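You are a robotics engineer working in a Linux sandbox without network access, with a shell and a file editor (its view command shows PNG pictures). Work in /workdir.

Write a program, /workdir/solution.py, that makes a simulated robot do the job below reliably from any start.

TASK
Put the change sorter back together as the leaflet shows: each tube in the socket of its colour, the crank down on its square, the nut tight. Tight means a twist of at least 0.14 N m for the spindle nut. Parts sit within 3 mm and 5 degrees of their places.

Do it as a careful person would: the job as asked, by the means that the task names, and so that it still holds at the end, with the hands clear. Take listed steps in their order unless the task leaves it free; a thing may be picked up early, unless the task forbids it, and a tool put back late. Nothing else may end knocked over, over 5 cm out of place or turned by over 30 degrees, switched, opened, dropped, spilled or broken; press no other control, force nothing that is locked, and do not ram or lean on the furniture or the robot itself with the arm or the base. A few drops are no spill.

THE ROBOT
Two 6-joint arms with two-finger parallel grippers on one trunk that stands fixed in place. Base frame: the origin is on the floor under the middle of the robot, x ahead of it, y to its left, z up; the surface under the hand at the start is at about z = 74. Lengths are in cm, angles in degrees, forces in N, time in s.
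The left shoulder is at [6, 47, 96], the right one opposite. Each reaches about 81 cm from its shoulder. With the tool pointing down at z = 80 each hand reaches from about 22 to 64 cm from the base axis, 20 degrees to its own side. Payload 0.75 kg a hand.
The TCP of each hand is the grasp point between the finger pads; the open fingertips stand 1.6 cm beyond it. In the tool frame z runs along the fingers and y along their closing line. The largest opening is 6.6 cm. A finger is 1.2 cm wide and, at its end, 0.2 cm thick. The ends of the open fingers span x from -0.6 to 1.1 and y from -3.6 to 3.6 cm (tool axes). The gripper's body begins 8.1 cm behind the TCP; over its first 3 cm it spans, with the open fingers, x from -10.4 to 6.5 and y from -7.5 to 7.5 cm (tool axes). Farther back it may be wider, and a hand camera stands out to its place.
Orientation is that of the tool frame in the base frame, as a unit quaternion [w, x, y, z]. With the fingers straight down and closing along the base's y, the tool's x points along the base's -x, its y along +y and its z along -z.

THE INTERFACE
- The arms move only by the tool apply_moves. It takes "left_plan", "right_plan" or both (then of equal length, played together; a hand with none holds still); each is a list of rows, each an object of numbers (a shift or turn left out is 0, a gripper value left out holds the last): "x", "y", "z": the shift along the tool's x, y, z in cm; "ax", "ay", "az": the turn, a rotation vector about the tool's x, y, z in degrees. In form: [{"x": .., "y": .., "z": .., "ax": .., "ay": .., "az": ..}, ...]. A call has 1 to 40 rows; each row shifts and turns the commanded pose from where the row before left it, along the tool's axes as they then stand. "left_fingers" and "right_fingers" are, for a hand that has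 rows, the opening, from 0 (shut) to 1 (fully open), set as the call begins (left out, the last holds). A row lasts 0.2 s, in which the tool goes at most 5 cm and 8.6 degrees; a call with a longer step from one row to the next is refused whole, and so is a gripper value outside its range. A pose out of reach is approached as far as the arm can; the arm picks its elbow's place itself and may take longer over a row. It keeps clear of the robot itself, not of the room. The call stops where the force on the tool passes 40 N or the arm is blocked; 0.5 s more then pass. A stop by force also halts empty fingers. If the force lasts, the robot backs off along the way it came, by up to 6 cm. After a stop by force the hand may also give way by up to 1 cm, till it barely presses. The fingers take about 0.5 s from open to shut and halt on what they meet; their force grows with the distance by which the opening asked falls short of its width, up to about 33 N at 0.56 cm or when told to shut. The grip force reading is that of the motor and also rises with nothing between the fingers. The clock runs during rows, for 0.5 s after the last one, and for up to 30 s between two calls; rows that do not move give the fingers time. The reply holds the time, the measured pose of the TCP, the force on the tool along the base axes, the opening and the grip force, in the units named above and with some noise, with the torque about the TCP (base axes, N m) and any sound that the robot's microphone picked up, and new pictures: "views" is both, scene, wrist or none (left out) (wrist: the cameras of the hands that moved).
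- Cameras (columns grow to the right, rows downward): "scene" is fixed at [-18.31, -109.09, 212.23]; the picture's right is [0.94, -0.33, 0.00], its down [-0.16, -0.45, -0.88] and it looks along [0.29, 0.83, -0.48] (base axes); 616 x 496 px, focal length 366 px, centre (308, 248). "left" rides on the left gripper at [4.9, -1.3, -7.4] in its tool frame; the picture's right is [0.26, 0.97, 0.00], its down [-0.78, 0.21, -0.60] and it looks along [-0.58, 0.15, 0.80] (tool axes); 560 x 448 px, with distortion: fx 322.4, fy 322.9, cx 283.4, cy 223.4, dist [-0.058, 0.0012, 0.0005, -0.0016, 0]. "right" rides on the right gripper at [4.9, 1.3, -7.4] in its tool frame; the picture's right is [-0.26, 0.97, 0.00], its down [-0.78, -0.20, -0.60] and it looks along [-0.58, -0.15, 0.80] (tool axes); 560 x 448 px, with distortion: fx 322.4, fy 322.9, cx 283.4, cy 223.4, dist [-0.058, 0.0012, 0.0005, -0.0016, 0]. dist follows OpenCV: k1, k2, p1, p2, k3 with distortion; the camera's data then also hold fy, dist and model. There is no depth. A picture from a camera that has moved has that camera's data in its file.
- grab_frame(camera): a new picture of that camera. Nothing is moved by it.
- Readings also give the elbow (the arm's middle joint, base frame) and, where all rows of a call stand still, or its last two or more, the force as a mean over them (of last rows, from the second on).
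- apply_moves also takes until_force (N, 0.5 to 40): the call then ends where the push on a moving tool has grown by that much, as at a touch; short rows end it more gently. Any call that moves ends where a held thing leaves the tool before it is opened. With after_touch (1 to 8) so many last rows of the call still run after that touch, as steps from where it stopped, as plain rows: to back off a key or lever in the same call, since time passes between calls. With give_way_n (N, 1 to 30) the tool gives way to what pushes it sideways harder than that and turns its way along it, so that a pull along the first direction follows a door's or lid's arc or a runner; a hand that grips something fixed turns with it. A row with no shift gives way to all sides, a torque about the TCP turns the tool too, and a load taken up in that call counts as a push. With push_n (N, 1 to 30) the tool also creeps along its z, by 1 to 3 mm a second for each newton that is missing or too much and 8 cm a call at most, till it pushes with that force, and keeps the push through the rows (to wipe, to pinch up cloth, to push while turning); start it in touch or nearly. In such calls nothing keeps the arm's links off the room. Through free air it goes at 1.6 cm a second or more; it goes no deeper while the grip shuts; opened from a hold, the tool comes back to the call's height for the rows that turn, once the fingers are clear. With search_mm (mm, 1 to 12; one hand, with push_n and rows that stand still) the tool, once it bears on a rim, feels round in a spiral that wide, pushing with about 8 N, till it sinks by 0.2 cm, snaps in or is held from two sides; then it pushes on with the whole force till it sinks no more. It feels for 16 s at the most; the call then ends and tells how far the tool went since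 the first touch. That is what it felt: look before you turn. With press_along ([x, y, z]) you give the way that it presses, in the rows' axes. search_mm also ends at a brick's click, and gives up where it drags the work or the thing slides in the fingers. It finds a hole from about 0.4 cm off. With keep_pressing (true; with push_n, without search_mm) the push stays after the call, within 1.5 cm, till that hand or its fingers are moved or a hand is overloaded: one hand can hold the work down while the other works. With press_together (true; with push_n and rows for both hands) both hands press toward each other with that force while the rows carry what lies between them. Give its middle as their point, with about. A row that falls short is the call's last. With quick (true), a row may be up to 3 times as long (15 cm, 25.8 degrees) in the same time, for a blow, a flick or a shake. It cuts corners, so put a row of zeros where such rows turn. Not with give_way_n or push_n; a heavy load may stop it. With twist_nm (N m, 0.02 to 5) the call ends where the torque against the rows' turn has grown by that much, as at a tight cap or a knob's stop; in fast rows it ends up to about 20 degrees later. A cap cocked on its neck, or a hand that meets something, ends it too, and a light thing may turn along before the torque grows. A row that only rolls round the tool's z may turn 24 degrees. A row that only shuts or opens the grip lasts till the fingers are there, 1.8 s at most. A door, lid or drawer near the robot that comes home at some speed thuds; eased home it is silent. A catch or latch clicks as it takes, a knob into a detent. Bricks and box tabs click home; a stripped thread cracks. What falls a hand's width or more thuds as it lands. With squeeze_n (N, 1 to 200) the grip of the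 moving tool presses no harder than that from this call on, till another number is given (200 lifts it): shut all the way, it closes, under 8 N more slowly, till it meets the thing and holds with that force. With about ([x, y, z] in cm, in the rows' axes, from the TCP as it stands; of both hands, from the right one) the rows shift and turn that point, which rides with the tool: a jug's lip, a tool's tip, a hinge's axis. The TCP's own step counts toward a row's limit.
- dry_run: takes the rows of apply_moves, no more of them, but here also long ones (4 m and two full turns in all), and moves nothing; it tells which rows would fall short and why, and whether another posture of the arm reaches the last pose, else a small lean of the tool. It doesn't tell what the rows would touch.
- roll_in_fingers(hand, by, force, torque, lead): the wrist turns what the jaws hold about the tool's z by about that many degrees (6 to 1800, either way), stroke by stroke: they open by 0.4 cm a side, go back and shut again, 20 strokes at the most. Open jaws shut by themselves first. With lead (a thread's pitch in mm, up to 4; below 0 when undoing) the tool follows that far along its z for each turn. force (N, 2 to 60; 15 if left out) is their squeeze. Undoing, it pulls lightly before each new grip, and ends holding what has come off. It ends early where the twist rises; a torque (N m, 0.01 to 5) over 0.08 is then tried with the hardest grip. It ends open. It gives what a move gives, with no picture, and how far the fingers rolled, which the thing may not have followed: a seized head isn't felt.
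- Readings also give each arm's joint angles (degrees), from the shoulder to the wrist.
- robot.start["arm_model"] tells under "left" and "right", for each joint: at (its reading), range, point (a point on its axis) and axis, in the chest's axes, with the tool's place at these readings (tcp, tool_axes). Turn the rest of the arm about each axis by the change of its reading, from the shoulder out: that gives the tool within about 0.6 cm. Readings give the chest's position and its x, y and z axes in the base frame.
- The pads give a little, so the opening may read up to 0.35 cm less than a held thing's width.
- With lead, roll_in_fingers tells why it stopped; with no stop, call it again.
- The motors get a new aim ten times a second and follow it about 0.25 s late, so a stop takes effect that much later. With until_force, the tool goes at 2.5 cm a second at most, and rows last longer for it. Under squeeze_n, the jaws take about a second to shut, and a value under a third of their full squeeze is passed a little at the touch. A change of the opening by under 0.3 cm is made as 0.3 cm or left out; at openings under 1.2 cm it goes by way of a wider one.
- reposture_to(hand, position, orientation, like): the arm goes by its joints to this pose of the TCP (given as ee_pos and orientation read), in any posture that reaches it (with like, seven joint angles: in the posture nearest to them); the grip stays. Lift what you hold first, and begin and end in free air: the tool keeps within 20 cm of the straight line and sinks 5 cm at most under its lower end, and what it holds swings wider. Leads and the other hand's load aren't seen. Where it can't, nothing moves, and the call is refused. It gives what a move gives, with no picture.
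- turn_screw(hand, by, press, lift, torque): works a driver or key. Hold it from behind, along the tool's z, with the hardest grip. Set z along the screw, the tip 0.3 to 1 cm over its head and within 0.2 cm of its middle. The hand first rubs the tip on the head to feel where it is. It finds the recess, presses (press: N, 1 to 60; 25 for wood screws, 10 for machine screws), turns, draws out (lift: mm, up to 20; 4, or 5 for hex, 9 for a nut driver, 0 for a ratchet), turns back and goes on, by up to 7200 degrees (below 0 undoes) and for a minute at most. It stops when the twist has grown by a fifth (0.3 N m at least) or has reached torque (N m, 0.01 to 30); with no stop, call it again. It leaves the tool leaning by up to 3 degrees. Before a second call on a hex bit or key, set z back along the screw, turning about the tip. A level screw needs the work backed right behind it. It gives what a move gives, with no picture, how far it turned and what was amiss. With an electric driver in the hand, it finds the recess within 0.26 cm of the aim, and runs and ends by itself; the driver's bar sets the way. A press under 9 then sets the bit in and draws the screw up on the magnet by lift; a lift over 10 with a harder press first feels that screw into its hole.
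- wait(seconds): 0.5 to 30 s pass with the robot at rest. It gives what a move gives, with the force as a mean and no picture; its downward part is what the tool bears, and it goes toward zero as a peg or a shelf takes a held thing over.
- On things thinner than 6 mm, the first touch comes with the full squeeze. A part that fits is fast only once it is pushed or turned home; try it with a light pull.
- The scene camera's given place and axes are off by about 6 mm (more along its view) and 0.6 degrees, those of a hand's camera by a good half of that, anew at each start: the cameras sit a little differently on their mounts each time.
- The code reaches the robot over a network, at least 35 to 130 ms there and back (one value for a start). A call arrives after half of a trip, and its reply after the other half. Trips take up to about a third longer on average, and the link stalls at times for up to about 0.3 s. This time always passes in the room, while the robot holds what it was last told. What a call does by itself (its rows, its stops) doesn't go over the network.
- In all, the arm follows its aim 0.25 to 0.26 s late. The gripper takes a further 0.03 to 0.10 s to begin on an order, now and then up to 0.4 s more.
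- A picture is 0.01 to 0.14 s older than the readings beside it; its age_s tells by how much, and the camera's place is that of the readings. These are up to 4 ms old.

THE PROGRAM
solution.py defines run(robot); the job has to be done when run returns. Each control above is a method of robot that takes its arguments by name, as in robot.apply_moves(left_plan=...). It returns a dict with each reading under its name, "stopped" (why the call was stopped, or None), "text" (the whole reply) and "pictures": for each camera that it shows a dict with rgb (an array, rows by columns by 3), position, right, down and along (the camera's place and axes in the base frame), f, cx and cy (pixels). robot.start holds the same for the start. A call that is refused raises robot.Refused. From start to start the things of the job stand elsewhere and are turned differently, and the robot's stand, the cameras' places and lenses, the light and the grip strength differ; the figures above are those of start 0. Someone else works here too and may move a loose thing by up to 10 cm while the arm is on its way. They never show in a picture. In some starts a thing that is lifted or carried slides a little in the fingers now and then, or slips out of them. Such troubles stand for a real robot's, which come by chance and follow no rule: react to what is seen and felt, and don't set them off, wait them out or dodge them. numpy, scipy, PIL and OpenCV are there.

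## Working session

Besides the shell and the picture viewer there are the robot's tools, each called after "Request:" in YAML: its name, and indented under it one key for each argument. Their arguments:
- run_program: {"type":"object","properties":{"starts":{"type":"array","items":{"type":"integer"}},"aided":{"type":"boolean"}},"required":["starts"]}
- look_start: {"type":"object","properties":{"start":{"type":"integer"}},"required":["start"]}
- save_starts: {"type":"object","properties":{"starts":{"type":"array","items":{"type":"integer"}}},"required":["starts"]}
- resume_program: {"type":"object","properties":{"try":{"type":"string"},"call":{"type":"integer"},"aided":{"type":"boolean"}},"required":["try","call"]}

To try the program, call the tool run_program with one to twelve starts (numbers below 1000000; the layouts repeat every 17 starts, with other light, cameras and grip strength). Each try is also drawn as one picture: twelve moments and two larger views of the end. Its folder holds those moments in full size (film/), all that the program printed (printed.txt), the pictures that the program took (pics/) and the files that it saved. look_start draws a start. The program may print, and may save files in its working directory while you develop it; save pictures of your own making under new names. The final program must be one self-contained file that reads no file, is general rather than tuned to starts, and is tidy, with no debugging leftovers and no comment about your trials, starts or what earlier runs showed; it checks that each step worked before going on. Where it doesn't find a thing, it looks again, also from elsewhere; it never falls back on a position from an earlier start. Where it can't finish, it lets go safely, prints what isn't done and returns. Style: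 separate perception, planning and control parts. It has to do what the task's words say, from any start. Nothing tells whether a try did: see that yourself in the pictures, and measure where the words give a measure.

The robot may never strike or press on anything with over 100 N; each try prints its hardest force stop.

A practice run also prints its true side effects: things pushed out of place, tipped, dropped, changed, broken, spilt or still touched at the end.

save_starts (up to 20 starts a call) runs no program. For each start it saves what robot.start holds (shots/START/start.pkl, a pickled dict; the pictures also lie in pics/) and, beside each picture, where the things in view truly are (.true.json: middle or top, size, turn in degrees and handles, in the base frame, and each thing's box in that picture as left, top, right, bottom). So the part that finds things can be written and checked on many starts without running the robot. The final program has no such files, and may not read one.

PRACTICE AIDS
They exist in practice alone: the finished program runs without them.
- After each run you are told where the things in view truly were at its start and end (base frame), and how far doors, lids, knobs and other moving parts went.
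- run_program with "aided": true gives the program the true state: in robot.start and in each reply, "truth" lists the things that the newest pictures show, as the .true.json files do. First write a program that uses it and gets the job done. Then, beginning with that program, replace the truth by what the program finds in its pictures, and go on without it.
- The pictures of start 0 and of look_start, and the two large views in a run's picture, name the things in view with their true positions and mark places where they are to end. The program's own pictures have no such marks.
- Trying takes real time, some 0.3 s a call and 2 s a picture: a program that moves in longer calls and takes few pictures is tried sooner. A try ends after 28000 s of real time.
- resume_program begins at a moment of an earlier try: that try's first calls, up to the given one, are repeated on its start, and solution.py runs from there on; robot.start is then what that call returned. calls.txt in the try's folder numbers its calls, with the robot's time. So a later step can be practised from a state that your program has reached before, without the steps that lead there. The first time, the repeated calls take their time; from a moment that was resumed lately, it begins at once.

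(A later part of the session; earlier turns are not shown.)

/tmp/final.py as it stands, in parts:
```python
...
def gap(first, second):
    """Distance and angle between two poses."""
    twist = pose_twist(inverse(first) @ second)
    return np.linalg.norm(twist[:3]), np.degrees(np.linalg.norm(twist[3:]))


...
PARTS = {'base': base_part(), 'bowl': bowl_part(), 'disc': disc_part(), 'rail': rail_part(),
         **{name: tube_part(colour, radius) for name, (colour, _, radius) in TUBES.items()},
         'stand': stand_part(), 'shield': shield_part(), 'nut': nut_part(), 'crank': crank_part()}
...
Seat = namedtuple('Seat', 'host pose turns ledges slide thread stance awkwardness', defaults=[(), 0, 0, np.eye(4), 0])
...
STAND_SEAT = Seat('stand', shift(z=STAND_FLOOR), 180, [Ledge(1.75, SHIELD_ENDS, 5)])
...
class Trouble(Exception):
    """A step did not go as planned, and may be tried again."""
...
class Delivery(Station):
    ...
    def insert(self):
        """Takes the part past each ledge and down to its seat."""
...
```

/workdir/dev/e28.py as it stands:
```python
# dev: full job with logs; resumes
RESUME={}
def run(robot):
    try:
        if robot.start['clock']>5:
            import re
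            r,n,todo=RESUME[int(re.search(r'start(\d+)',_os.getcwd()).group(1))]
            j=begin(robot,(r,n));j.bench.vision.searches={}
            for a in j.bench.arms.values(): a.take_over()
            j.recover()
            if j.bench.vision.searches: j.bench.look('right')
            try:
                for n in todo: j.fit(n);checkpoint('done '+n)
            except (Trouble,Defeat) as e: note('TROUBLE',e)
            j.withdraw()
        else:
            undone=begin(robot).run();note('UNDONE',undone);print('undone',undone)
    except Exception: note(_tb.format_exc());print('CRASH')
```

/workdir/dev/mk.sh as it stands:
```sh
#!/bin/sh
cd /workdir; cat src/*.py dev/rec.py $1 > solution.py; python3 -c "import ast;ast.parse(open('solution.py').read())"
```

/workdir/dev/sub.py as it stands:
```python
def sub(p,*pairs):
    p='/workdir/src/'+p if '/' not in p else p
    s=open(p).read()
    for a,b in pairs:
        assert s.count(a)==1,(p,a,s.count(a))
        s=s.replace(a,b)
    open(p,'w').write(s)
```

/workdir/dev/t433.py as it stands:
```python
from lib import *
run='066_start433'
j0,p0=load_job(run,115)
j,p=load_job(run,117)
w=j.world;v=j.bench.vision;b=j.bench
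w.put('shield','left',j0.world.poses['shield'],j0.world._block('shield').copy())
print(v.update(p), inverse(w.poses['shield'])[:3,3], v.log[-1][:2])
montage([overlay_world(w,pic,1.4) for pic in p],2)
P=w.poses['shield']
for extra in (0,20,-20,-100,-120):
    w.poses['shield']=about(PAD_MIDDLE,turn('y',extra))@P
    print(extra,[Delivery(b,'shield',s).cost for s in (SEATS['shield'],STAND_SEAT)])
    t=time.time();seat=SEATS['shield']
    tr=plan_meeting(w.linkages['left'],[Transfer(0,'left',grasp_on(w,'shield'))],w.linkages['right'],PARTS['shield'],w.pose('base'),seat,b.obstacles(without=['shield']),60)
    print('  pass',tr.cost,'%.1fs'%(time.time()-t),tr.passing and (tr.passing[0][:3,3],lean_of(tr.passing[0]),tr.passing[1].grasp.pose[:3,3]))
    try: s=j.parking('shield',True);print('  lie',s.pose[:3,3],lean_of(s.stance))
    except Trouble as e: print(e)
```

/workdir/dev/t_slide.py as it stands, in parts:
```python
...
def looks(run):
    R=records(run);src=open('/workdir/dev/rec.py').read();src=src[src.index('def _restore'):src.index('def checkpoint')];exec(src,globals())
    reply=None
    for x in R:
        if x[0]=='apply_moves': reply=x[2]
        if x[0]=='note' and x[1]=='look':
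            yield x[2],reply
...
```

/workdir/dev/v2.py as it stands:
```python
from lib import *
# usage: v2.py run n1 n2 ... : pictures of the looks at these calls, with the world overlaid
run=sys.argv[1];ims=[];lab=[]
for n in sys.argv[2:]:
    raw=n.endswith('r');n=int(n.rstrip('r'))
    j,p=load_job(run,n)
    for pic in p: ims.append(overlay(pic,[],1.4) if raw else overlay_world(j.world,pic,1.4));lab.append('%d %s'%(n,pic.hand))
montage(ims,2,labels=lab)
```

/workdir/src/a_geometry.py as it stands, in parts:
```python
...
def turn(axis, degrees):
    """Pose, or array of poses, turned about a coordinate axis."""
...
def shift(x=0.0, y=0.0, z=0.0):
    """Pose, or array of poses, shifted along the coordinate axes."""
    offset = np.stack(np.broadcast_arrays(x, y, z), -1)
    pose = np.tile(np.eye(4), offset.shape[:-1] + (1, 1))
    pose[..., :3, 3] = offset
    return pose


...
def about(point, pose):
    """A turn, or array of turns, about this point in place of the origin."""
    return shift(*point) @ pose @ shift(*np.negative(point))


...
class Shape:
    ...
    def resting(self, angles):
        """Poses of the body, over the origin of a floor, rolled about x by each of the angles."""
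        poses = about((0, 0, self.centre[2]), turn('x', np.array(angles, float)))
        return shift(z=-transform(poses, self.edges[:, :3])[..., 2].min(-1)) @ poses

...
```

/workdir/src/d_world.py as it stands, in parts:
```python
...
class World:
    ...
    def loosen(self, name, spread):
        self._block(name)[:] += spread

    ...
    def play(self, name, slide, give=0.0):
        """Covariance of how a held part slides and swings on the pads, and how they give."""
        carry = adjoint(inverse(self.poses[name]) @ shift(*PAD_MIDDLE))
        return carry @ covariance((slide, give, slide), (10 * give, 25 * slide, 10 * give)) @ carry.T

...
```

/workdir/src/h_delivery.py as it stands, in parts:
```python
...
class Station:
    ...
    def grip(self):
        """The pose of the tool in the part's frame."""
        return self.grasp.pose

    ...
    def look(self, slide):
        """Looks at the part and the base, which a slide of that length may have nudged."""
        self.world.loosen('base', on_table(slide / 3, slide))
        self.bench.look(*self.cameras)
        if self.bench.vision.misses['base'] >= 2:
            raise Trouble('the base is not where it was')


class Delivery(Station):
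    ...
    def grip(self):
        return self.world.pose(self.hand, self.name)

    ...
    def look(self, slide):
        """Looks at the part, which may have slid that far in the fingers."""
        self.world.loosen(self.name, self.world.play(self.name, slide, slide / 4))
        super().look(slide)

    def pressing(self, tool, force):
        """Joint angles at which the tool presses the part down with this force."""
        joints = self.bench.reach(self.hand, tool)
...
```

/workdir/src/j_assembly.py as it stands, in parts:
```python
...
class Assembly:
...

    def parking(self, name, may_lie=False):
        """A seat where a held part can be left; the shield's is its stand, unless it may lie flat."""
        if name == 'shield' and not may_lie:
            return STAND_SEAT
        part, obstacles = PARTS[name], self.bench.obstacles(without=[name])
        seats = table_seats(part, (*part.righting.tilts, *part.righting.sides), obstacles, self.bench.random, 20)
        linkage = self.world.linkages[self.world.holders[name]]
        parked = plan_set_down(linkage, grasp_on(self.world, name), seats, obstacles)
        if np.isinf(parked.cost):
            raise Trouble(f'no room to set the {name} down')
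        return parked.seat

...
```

View /workdir/v/a.png

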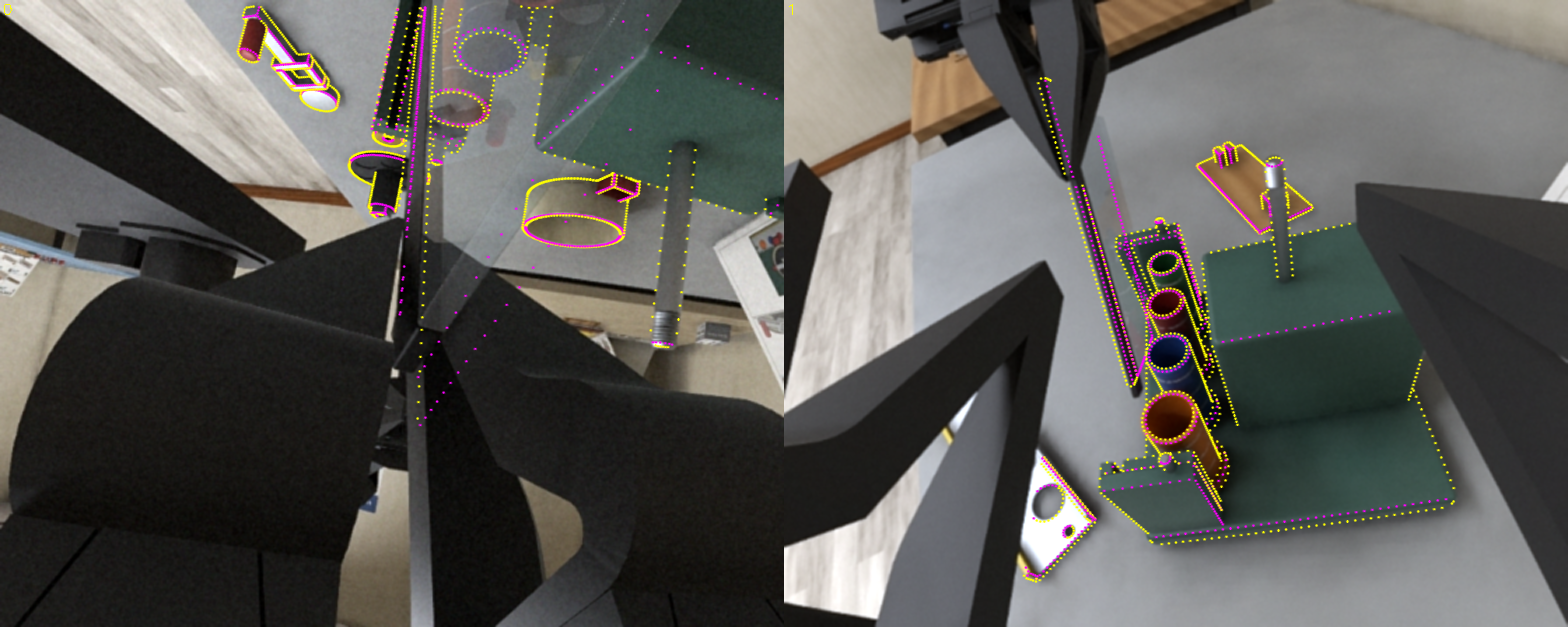

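```bash
cd /workdir; grep -n "resting(" src/*.py; grep -n "def resting" -A8 src/a_geometry.py; grep -n "table_seats" src/*.py; cat dev/mkcp.py; grep -n "CHECKPOINT" runs/066_start433/log.txt | tail -3
```

```text
src/a_geometry.py:204:    def resting(self, angles):
src/e_planning.py:264:    return [Seat('table', spot, 360, stance=stance) for stance, spot in product(part.shape.resting(tilts), spots)]
204:    def resting(self, angles):
205-        """Poses of the body, over the origin of a floor, rolled about x by each of the angles."""
206-        poses = about((0, 0, self.centre[2]), turn('x', np.array(angles, float)))
207-        return shift(z=-transform(poses, self.edges[:, :3])[..., 2].min(-1)) @ poses
208-
209-    def distance(self, points):
210-        """Signed distance from each point to the body."""
211-        def outside(excess):
212-            return np.linalg.norm(np.maximum(excess, 0), axis=1) + np.minimum(excess.max(1), 0)
src/e_planning.py:261:def table_seats(part, tilts, obstacles, random, count):
src/e_planning.py:286:    footings = table_seats(part, part.righting.tilts, obstacles, random, 8)
src/e_planning.py:288:    sides = table_seats(part, part.righting.sides, obstacles, random, 20) if best.cost > 15 else []
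src/j_assembly.py:177:        seats = table_seats(part, (*part.righting.tilts, *part.righting.sides), obstacles, self.bench.random, 20)
"""dev: writes a checkpoint from the state after a look: mkcp.py run call [lost name]"""
from lib import *
run,n=sys.argv[1],int(sys.argv[2])
R=records(run);L=[x[2] for x in R if x[0]=='note' and x[1]=='look']
S=[l for l in L if l['n']>=n][0];print(S['n'])
pickle.dump(S['state'],open(glob.glob('/workdir/runs/%s*'%run)[0]+'/cp_%d.pkl'%S['n'],'wb'))
if sys.argv[3:]:
    j,_=load_job(run,n-1);print(j.world.pose(sys.argv[3]).round(3).tolist())
32: 83  193 CHECKPOINT done nickel tube
37: 97  224 CHECKPOINT hover penny tube
42:104  237 CHECKPOINT done penny tube
```

```bash
cd /workdir; cat > /tmp/ed.py <<'E'
import sys;sys.path.insert(0,'/workdir/dev')
from sub import sub
sub('a_geometry.py',
('''    def resting(self, angles):
        """Poses of the body, over the origin of a floor, rolled about x by each of the angles."""
        poses = about((0, 0, self.centre[2]), turn('x', np.array(angles, float)))
''','''    def resting(self, angles, attitude):
        """Poses of the body, over the origin of a floor, rolled from this attitude about x by each of the angles."""
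        poses = about((0, 0, self.centre[2]), attitude @ turn('x', np.array(angles, float)))
'''))
sub('e_planning.py',
("def table_seats(part, tilts, obstacles, random, count):","def table_seats(part, tilts, obstacles, random, count, attitude=np.eye(4)):"),
("""    return [Seat('table', spot, 360, stance=stance) for stance, spot in product(part.shape.resting(tilts), spots)]
""","""    stances = part.shape.resting(tilts, attitude)
    return [Seat('table', spot, 360, stance=stance) for stance, spot in product(stances, spots)]
"""))
sub('j_assembly.py',
('''    def parking(self, name, may_lie=False):
        """A seat where a held part can be left; the shield's is its stand, unless it may lie flat."""
        if name == 'shield' and not may_lie:
            return STAND_SEAT
        part, obstacles = PARTS[name], self.bench.obstacles(without=[name])
        seats = table_seats(part, (*part.righting.tilts, *part.righting.sides), obstacles, self.bench.random, 20)
''','''    def parking(self, name, as_it_hangs=False):
        """A seat where a held part can be left, the right way up or just as it hangs."""
        if name == 'shield' and not as_it_hangs:
            return STAND_SEAT
        part, pose, obstacles = PARTS[name], self.world.pose(name), self.bench.obstacles(without=[name])
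        seats = table_seats(part, (*part.righting.tilts, *part.righting.sides), obstacles, self.bench.random, 20,
                            shift(*-pose[:3, 3]) @ pose if as_it_hangs else np.eye(4))
'''))
E
python3 /tmp/ed.py; cd dev; python3 t433.py | grep -v station; cd ..; sed -i "s/^RESUME=.*/RESUME={433:('066_start433',104,['shield','rail'])}/" dev/e28.py; sh dev/mk.sh dev/e28.py
```

```text
swung shield 57.70401139836655 (0.32786885245901637, np.float64(0.20744385881021288), np.float32(0.5483871)) (0.5690866510538641, np.float64(0.6794687713738525), np.float32(0.8624507))
{'penny tube', 'base', 'nickel tube', 'disc', 'rail', 'shield', 'dime tube', 'crank', 'bowl', 'quarter tube', 'stand', 'nut'} [-5.11 -0.01  7.29] ('right', 'shield')
0 [np.float64(inf), np.float64(inf)]
  pass 4.995274311816113 0.7s (array([24.  , -8.  , 90.99]), np.float64(0.0), array([ 2.12, -0.  ,  7.5 ]))
  lie [40.48 34.    0.  ] 58.17771226430865
20 [np.float64(inf), np.float64(inf)]
  pass 11.34960325240288 0.7s (array([30.  ,  0.  , 90.99]), np.float64(0.0), array([ 2.16, -0.  ,  7.48]))
  lie [34.48 26.    0.  ] 78.17678679898944
-20 [np.float64(inf), np.float64(inf)]
  pass 4.379752910239623 0.7s (array([24.  ,  0.  , 90.99]), np.float64(0.0), array([ 2.12, -0.  ,  7.5 ]))
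  lie [34.48 30.    0.  ] 38.178637397364206
-100 [np.float64(inf), np.float64(inf)]
  pass 67.55351275725648 0.8s (array([24.  ,  8.  , 90.99]), np.float64(0.0), array([4.5 , 0.  , 7.12]))
  lie [44.48 38.    0.  ] 41.82060417814824
-120 [np.float64(inf), np.float64(inf)]
  pass inf 0.7s None
  lie [36.48 28.    0.  ] 61.8196978490166
```

Request:
resume_program:
  try: "066_start433"
  call: 104

```text
start 433: the program ran to its end; ended at 724 s after 132 calls; force stops 0; side effects: none; picture: runs/068_start433/film.png
truly, at the start (base frame, cm): change sorter base middle [56.6, -4.2, 83.5], turned -112.0 degrees; dime tube middle [42.5, 19.1, 77.7], turned -168.0 degrees; penny tube middle [50.3, 36.9, 77.7], turned 16.0 degrees; nickel tube middle [33.2, 23.4, 77.7], turned 123.0 degrees; quarter tube middle [61.1, 25.5, 77.7], turned -97.0 degrees; front shield middle [68.1, 18.1, 78.2], turned -95.0 degrees; coin rail middle [36.6, 1.6, 74.8], turned -72.0 degrees; hopper bowl middle [58.9, -37.9, 75.9], turned 150.0 degrees; pocket disc middle [37.9, -35.8, 76.7], turned -169.0 degrees; hand crank middle [34.7, -17.3, 75.6], turned 97.0 degrees; spindle nut middle [40.3, -25.9, 74.7], turned -167.0 degrees
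truly, at the end (base frame, cm): change sorter base middle [56.6, -4.2, 83.5], turned -112.0 degrees; dime tube middle [53.8, 3.0, 79.7], turned -41.0 degrees; penny tube middle [52.4, -0.3, 79.7], turned 84.0 degrees; nickel tube middle [51.0, -3.8, 79.7], turned 5.0 degrees; quarter tube middle [49.5, -7.4, 79.7], turned -103.0 degrees; front shield middle [49.3, -1.2, 79.8], turned 68.0 degrees; coin rail middle [51.0, -1.9, 84.6], turned -112.0 degrees; hopper bowl middle [58.9, -37.9, 75.9], turned 150.0 degrees; pocket disc middle [37.9, -35.8, 76.7], turned -169.0 degrees; hand crank middle [34.7, -17.3, 75.6], turned 97.0 degrees; spindle nut middle [40.3, -25.9, 74.7], turned -167.0 degrees
```

```bash
cd /workdir; cat runs/068_start433/log.txt
```

```text
108  240 pick shield left 21.15 lean 50 tip 30 base
116  258 grip shield 0.30 0.40 [-0.19 -0.00 0.15 | 0.0 -0.1 0.0]
118  261 station shield base left 6.38 0.00
122  272 CHECKPOINT hover shield
124  276 aimed shield [-0.01 0.09 8.17 | 4.9 0.1 -0.2]
126  280 landed shield 0 [0.10 -0.17 7.28 | 0.0 0.4 -0.3] -0.49 True
128  284 lower shield [1.07 0.29 7.10 | 1.6 -1.6 -0.3]
128  284 trouble in seat the shield jams
131  290 released shield True [-0.21 0.40 5.19 | -6.4 -1.3 16.2] False
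133  298 released shield False [-0.00 0.00 0.00 | -0.0 0.0 0.0] True
135  305 slid shield -6.74 (0.8154205607476636, np.float64(0.3642357460409974), np.float32(0.5807292)) (0.852803738317757, np.float64(0.5856475945601246), np.float32(0.9928665))
135  305 released shield True [-6.89 -0.49 0.12 | 1.4 -0.9 -4.3] False
137  309 lose shield
168  556 found shield table [46.03 14.23  1.22] z [-0.4  -0.92 -0.01] yaw -23.41 2.30
168  556 pick shield right 22.66 lean 10 tip -48 base
177  596 grip shield 0.30 0.40 [-0.21 0.00 0.28 | -0.0 0.0 0.0]
179  599 station shield base right inf 0.00
179  599 station shield stand right inf 0.00
179  599 change hands shield 69.30
181  607 pick shield left 0 lean 70 tip 0 base
189  623 grip shield 0.30 0.40 [-0.12 0.00 0.03 | -0.0 -0.2 0.0]
192  627 station shield base left 8.99 0.00
197  638 CHECKPOINT hover shield
199  642 aimed shield [0.06 0.16 8.43 | 5.3 0.0 -0.1]
201  646 landed shield 0 [-0.10 -0.07 6.94 | -0.0 0.5 0.0] -0.83 True
203  650 lower shield [-0.00 -0.03 4.63 | 0.1 0.1 -0.0]
205  654 lower shield [-0.01 -0.00 2.89 | 0.1 0.2 -0.1]
206  657 home shield [-0.09 -0.08 1.29 | 0.0 0.5 -0.1]
209  662 released shield True [-0.01 0.00 -0.02 | 0.2 0.1 0.1] True
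209  662 CHECKPOINT done shield
209  662 pick rail right 2.29 lean 20 tip 0 base
216  676 grip rail 0.32 0.36 [0.02 0.00 0.10 | -0.0 0.3 -0.0]
218  679 station rail base right 1.15 0.00
224  698 CHECKPOINT hover rail
226  701 aimed rail [-0.15 0.01 1.95 | 0.2 0.3 0.1]
228  704 landed rail 0 [-0.02 -0.07 0.58 | 0.2 -0.2 0.2] -0.68 True
229  707 home rail [-0.11 -0.05 0.06 | -0.1 0.3 0.2]
232  712 released rail True [-0.03 0.05 0.09 | 1.4 -0.1 -0.2] True
232  712 CHECKPOINT done rail
```

```bash
cd /workdir/dev; python3 mkcp.py 066_start433 115; cd ..; sed -i "s/^RESUME=.*/RESUME={433:('066_start433',115,['shield'])}/" dev/e28.py; sh dev/mk.sh dev/e28.py; grep -n "def take_over" -A12 src/f_control.py
```

```text
115
61:    def take_over(self):
62-        """Sets the commanded pose outright, to where it holds the arm as it stands."""
63-        self.command = self._command_for(self.joints)
64-        pose = self.nominal.tool(self.command)
65-        orientation = np.roll(Rotation.from_matrix(pose[:3, :3]).as_quat(), 1)
66-        try:
67-            self.note(self.robot.reposture_to(hand=self.hand, position=pose[:3, 3].tolist(),
68-                                              orientation=orientation.tolist()))
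69-        except self.robot.Refused:
70-            self.command = self.joints
71-
72-    def _rows_to(self, command):
73-        """Rows from the last commanded pose to this one."""
```

Request:
resume_program:
  try: "066_start433"
  call: 116

```text
start 433: the program ran to its end; ended at 365 s after 43 calls; force stops 0; side effects: none; picture: runs/069_start433/film.png
truly, at the start (base frame, cm): change sorter base middle [56.6, -4.2, 83.5], turned -112.0 degrees; dime tube middle [42.5, 19.1, 77.7], turned -168.0 degrees; penny tube middle [50.3, 36.9, 77.7], turned 16.0 degrees; nickel tube middle [33.2, 23.4, 77.7], turned 123.0 degrees; quarter tube middle [61.1, 25.5, 77.7], turned -97.0 degrees; front shield middle [68.1, 18.1, 78.2], turned -95.0 degrees; coin rail middle [36.6, 1.6, 74.8], turned -72.0 degrees; hopper bowl middle [58.9, -37.9, 75.9], turned 150.0 degrees; pocket disc middle [37.9, -35.8, 76.7], turned -169.0 degrees; hand crank middle [34.7, -17.3, 75.6], turned 97.0 degrees; spindle nut middle [40.3, -25.9, 74.7], turned -167.0 degrees
truly, at the end (base frame, cm): change sorter base middle [60.3, -3.4, 83.5], turned -133.0 degrees; dime tube middle [60.3, 4.3, 79.7], turned -62.0 degrees; penny tube middle [57.8, 1.7, 79.7], turned 63.0 degrees; nickel tube middle [55.3, -1.0, 79.7], turned -16.0 degrees; quarter tube middle [52.6, -3.9, 79.7], turned -124.0 degrees; front shield middle [54.6, 2.1, 79.8], turned -133.0 degrees; coin rail middle [36.6, 1.6, 74.8], turned -72.0 degrees; hopper bowl middle [58.9, -37.9, 75.9], turned 150.0 degrees; pocket disc middle [37.9, -35.8, 76.7], turned -169.0 degrees; hand crank middle [34.7, -17.3, 75.6], turned 97.0 degrees; spindle nut middle [40.3, -25.9, 74.7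], turned -167.0 degrees
While fitting the shield: the base is not where it was.
```

```bash
cd /workdir; cat runs/069_start433/log.txt; cat runs/069_start433/printed.txt
```

```text
119  270 station shield base left 6.17 0.00
121  277 trouble the base is not where it was
123  280 lose base
126  294 station shield base left inf 0.00
126  294 station shield stand left inf 0.00
126  294 change hands shield 9.32
128  300 pick shield right 0 lean 45 tip 0 base
135  315 grip shield 0.30 0.40 [-0.02 0.00 -0.01 | -0.0 0.0 0.0]
138  319 station shield base right 2.79 0.00
143  333 CHECKPOINT hover shield
144  336 aimed shield [-0.06 0.09 8.29 | 5.2 0.0 0.4]
146  339 landed shield 0 [0.11 0.00 7.03 | 0.0 -0.2 -0.1] -0.74 True
148  343 lower shield [0.06 -0.06 4.57 | -0.1 -0.1 -0.1]
150  347 lower shield [0.11 0.01 2.62 | 0.1 -0.2 0.2]
151  349 home shield [0.11 0.05 1.59 | 0.1 -0.3 -0.3]
154  354 released shield True [-0.08 0.57 0.14 | 4.7 0.3 0.2] True
154  354 CHECKPOINT done shield
While fitting the shield: the base is not where it was.
```

```bash
cd /workdir; cat runs/069_start433/looks.txt | cut -c1-330 | head; cat runs/069_start433/calls.txt | head -14; cd dev; python3 v2.py 069_start433 121 123 126
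```

```text
121 l:base 0.31/0.18/0.15! l:bowl 0.86/0.64/0.97 l:disc 0.80/0.64/0.49 l:quar 0.68/0.08/0.00! l:nick 0.58/0.11/0.00! l:penn 0.20/0.36/0.00! l:shie 0.31/0.46/0.73 l:nut 0.19/0.75/0.82 l:cran 1.00/0.69/1.00 r:base 0.76/0.09/0.16! r:rail 0.32/0.57/0.30! r:quar 0.72/0.43/0.00! r:dime 0.71/0.14/0.00! r:nick 0.76/0.20/0.00! r:penn 0.7
126 r:bowl 0.57/0.76/0.97 r:rail 0.82/0.80/0.99 r:quar 0.69/0.76/1.00 r:dime 0.58/0.73/0.98 r:nick 0.71/0.69/0.97 r:penn 0.70/0.72/0.67 r:stan 0.54/0.55/0.89 r:cran 1.00/0.64/1.00
128 l:base 0.45/0.56/0.96 l:rail 0.55/0.72/1.00 l:quar 0.68/0.87/1.00 l:nick 0.47/0.78/1.00 l:shie 0.29/0.70/0.86 l:cran 0.32/0.34/0.60!
130 r:shie 0.71/0.58/1.00
132 r:shie 0.72/0.64/0.87
138 r:shie 0.35/0.60/1.00
141 l:base 0.76/0.67/0.73 l:disc 1.00/0.83/0.99 l:quar 0.70/0.87/0.89 l:dime 0.84/0.78/0.99 l:nick 0.84/0.74/0.85 l:penn 0.84/0.82/0.79 l:stan 0.37/0.67/0.99 l:shie 0.68/0.85/1.00 l:nut 1.00/0.85/1.00 l:cran 0.62/0.61/0.60 r:base 0.39/0.64/0.72 r:dime 0.67/0.74/0.62 r:nick 0.41/0.78/1.00 r:penn 0.63/0.71/0.85 r:stan 0.52/0.78/0.
143 l:base 0.79/0.68/0.71 l:disc 1.00/0.84/0.85 l:quar 0.71/0.86/0.71 l:dime 0.84/0.72/0.91 l:nick 0.84/0.73/0.90 l:penn 0.84/0.78/0.77 l:stan 0.37/0.71/0.99 l:shie 0.71/0.83/0.96 l:nut 1.00/0.87/1.00 l:cran 0.61/0.61/0.60 r:base 0.38/0.67/0.74 r:dime 0.66/0.67/0.57 r:nick 0.55/0.70/0.99 r:penn 0.62/0.72/0.87 r:stan 0.52/0.77/0.
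146 l:base 0.73/0.65/0.72 l:disc 1.00/0.83/0.95 l:quar 0.73/0.83/0.58 l:dime 0.84/0.58/0.77 l:nick 0.85/0.66/0.68 l:penn 0.84/0.70/0.59 l:stan 0.37/0.68/0.96 l:shie 0.72/0.81/0.99 l:nut 1.00/0.86/1.00 l:cran 0.60/0.61/0.60 r:base 0.36/0.68/0.78 r:quar 0.33/0.76/1.00 r:dime 0.65/0.62/0.43 r:nick 0.61/0.70/0.96 r:penn 0.67/0.69/0.
148 l:base 0.78/0.65/0.73 l:disc 1.00/0.82/0.99 l:quar 0.73/0.77/0.32 l:dime 0.84/0.47/0.44! l:nick 0.85/0.55/0.63 l:penn 0.84/0.58/0.38 l:stan 0.37/0.65/0.95 l:shie 0.67/0.83/1.00 l:nut 1.00/0.87/1.00 l:cran 0.60/0.61/0.60 r:base 0.38/0.61/0.71 r:quar 0.47/0.79/0.88 r:dime 0.21/0.81/0.60 r:nick 0.66/0.74/0.88 r:penn 0.53/0.69/0
1 0.9 s reposture_to
2 1.6 s reposture_to
3 2.4 s apply_moves
4 7.0 s apply_moves
5 10.3 s apply_moves
6 11.0 s apply_moves
7 16.4 s apply_moves
8 17.1 s apply_moves
9 21.6 s apply_moves
10 22.3 s apply_moves
11 26.3 s apply_moves
12 29.7 s apply_moves
13 30.5 s apply_moves
14 36.5 s apply_moves
```

View /workdir/v/a.png

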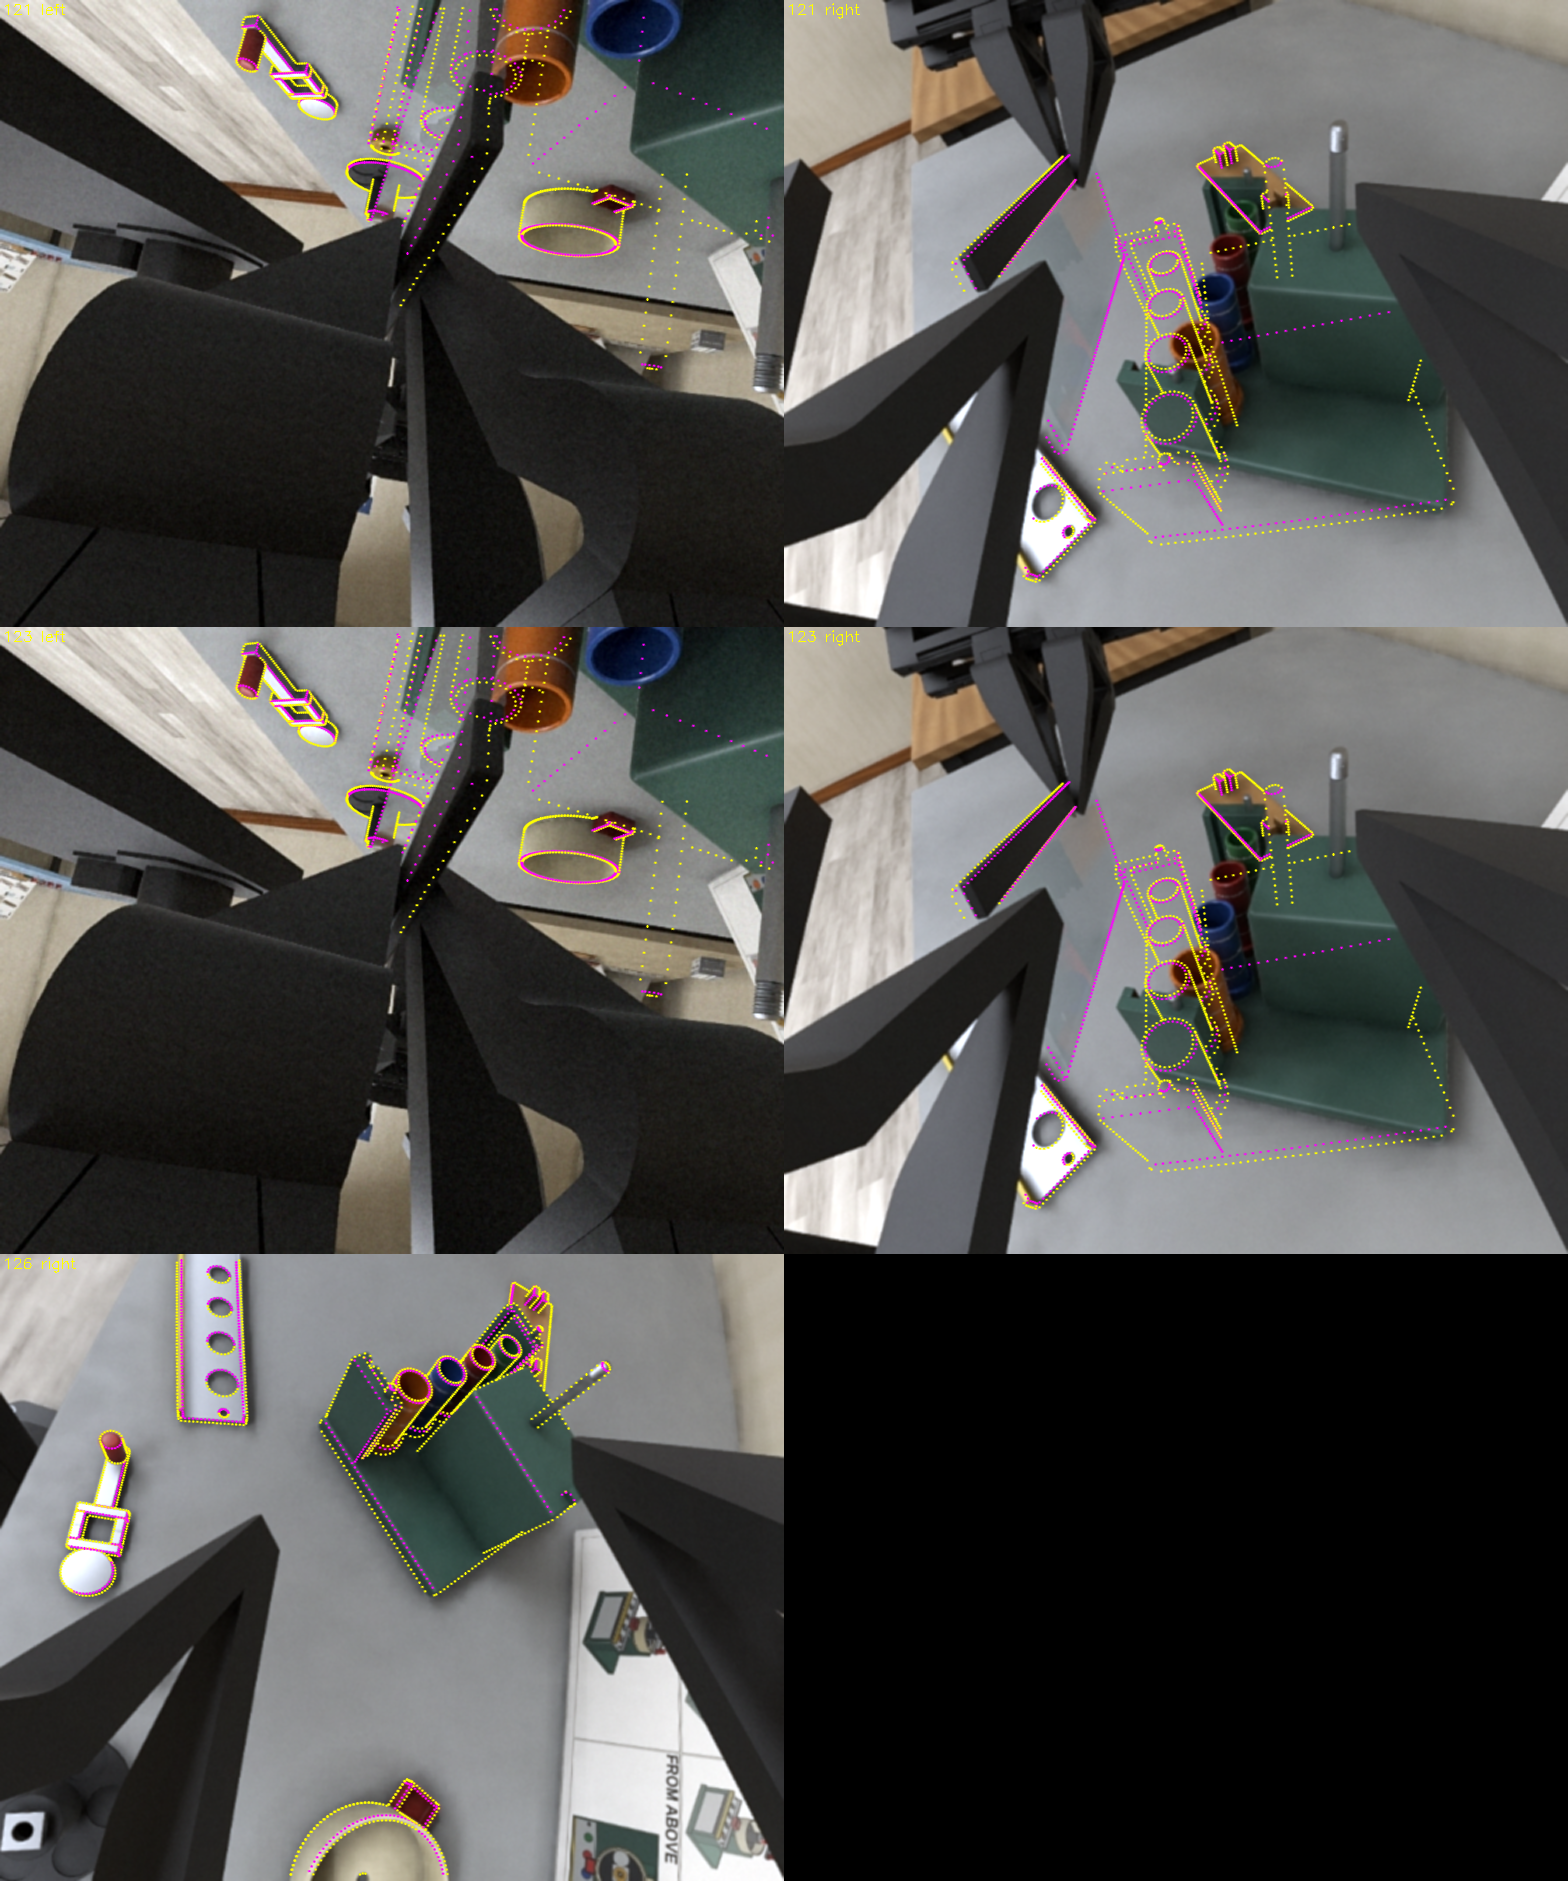

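```bash
cd /workdir; cat > /tmp/ed.py <<'E'
import sys;sys.path.insert(0,'/workdir/dev')
from sub import sub
sub('h_delivery.py',
('''        self.world.loosen(self.name, self.world.play(self.name, slide, slide / 4))
        super().look(slide)
''','''        self.world.loosen(self.name, self.world.play(self.name, slide, slide / 4))
        super().look(slide)
        if gap(self.grasp.pose, self.grip())[1] > 25:
            raise Trouble(f'the {self.name} has swung in the fingers')
'''))
E
python3 /tmp/ed.py; for s in 429 436 439 440; do echo == $s; grep -n "trouble\|lose\|found\|slid\|done\|UNDONE\|crank turned" runs/066_start$s/log.txt | cut -c1-150; done
```

```text
== 429
12: 39  114 CHECKPOINT done quarter tube
22: 62  166 CHECKPOINT done dime tube
32: 85  225 CHECKPOINT done nickel tube
42:108  281 CHECKPOINT done penny tube
52:133  335 slid shield -4.47 (0.5878220140515222, np.float64(0.35500926750750045), np.float32(0.95969915)) (0.46547314578005117, np.float64(0.7171966
56:137  348 CHECKPOINT done shield
65:161  404 CHECKPOINT done rail
78:191  473 CHECKPOINT done bowl
91:221  530 CHECKPOINT done disc
93:222  532 lose crank
94:222  532 trouble there was no grasp for it
95:265  791 found crank table [ 31.34 -25.13  -0.15] z [-0.06  0.04  1.  ] yaw -116.97 1.27
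105:290  853 CHECKPOINT done crank
190:473 1334 CHECKPOINT done nut
191:473 1334 crank turned 0.68
192:481 1356 UNDONE []
== 436
12: 40  115 CHECKPOINT done quarter tube
22: 63  171 CHECKPOINT done dime tube
32: 87  233 CHECKPOINT done nickel tube
42:110  291 CHECKPOINT done penny tube
53:137  350 CHECKPOINT done shield
56:146  366 trouble the left arm was stopped (stopped in row 5 (left hand): the held thing left the tool; the commanded pose is now the measured one)
57:147  367 lose rail
58:155  392 found rail table [50.63 25.4  -0.13] z [0.02 0.   1.  ] yaw -93.02 1.57
67:177  441 CHECKPOINT done rail
80:209  512 CHECKPOINT done bowl
91:235  566 CHECKPOINT done disc
101:258  615 CHECKPOINT done crank
104:267  647 trouble the right arm was stopped (stopped in row 6 (right hand): the held thing left the tool; the commanded pose is now the measured on
105:269  648 lose nut
106:276  670 found nut table [ 48.45 -36.05  -0.  ] z [ 0.01 -0.01  1.  ] yaw -100.44 1.64
229:537 1338 CHECKPOINT done nut
230:537 1338 crank turned -1.55
231:545 1360 UNDONE []
== 439
12: 38  106 CHECKPOINT done quarter tube
34: 99  227 trouble in seat the dime tube does not go in
35:100  230 trouble the dime tube does not go in
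43:114  256 CHECKPOINT done dime tube
53:137  308 CHECKPOINT done nickel tube
63:159  355 CHECKPOINT done penny tube
75:188  421 CHECKPOINT done shield
84:212  476 CHECKPOINT done rail
99:249  551 CHECKPOINT done bowl
103:261  572 trouble the right arm was stopped (stopped in row 4 (right hand): the held thing left the tool; the commanded pose is now the measured on
104:263  574 lose disc
105:270  598 found disc table [ 60.11 -39.8   -0.1 ] z [ 0. -0.  1.] yaw -79.31 1.48
116:296  659 CHECKPOINT done disc
134:340  739 CHECKPOINT done crank
240:566 1298 CHECKPOINT done nut
241:566 1298 crank turned -2.25
247:589 1347 UNDONE []
== 440
12: 40  111 CHECKPOINT done quarter tube
22: 63  160 CHECKPOINT done dime tube
32: 86  207 CHECKPOINT done nickel tube
42:109  256 CHECKPOINT done penny tube
45:119  276 trouble the left arm was stopped (stopped in row 7 (left hand): the held thing left the tool; the commanded pose is now the measured one)
46:120  276 lose shield
47:130  306 found shield stand [60.53 33.62  0.3 ] z [-0.07 -0.01  1.  ] yaw 99.90 1.52
57:155  378 slid shield -6.01 (0.37236533957845436, np.float64(0.6062565700342104), np.float32(0.9530806)) (0.38257575757575757, np.float64(0.70975215
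58:155  378 slid shield 4.80 (0.7283372365339579, np.float64(0.45909226896287253), np.float32(0.7553491)) (0.6135831381733021, np.float64(0.7108676791
61:157  383 CHECKPOINT done shield
70:181  437 CHECKPOINT done rail
89:231  557 CHECKPOINT done bowl
92:242  581 trouble the left arm was stopped (stopped in row 6 (left hand): the held thing left the tool; the commanded pose is now the measured one)
93:243  582 lose disc
94:251  606 found disc table [ 39.62 -14.07  -0.04] z [ 0. -0.  1.] yaw 153.87 1.53
105:277  674 CHECKPOINT done disc
117:306  725 CHECKPOINT done crank
236:546 1347 CHECKPOINT done nut
237:546 1347 crank turned 0.19
238:554 1370 UNDONE []
```

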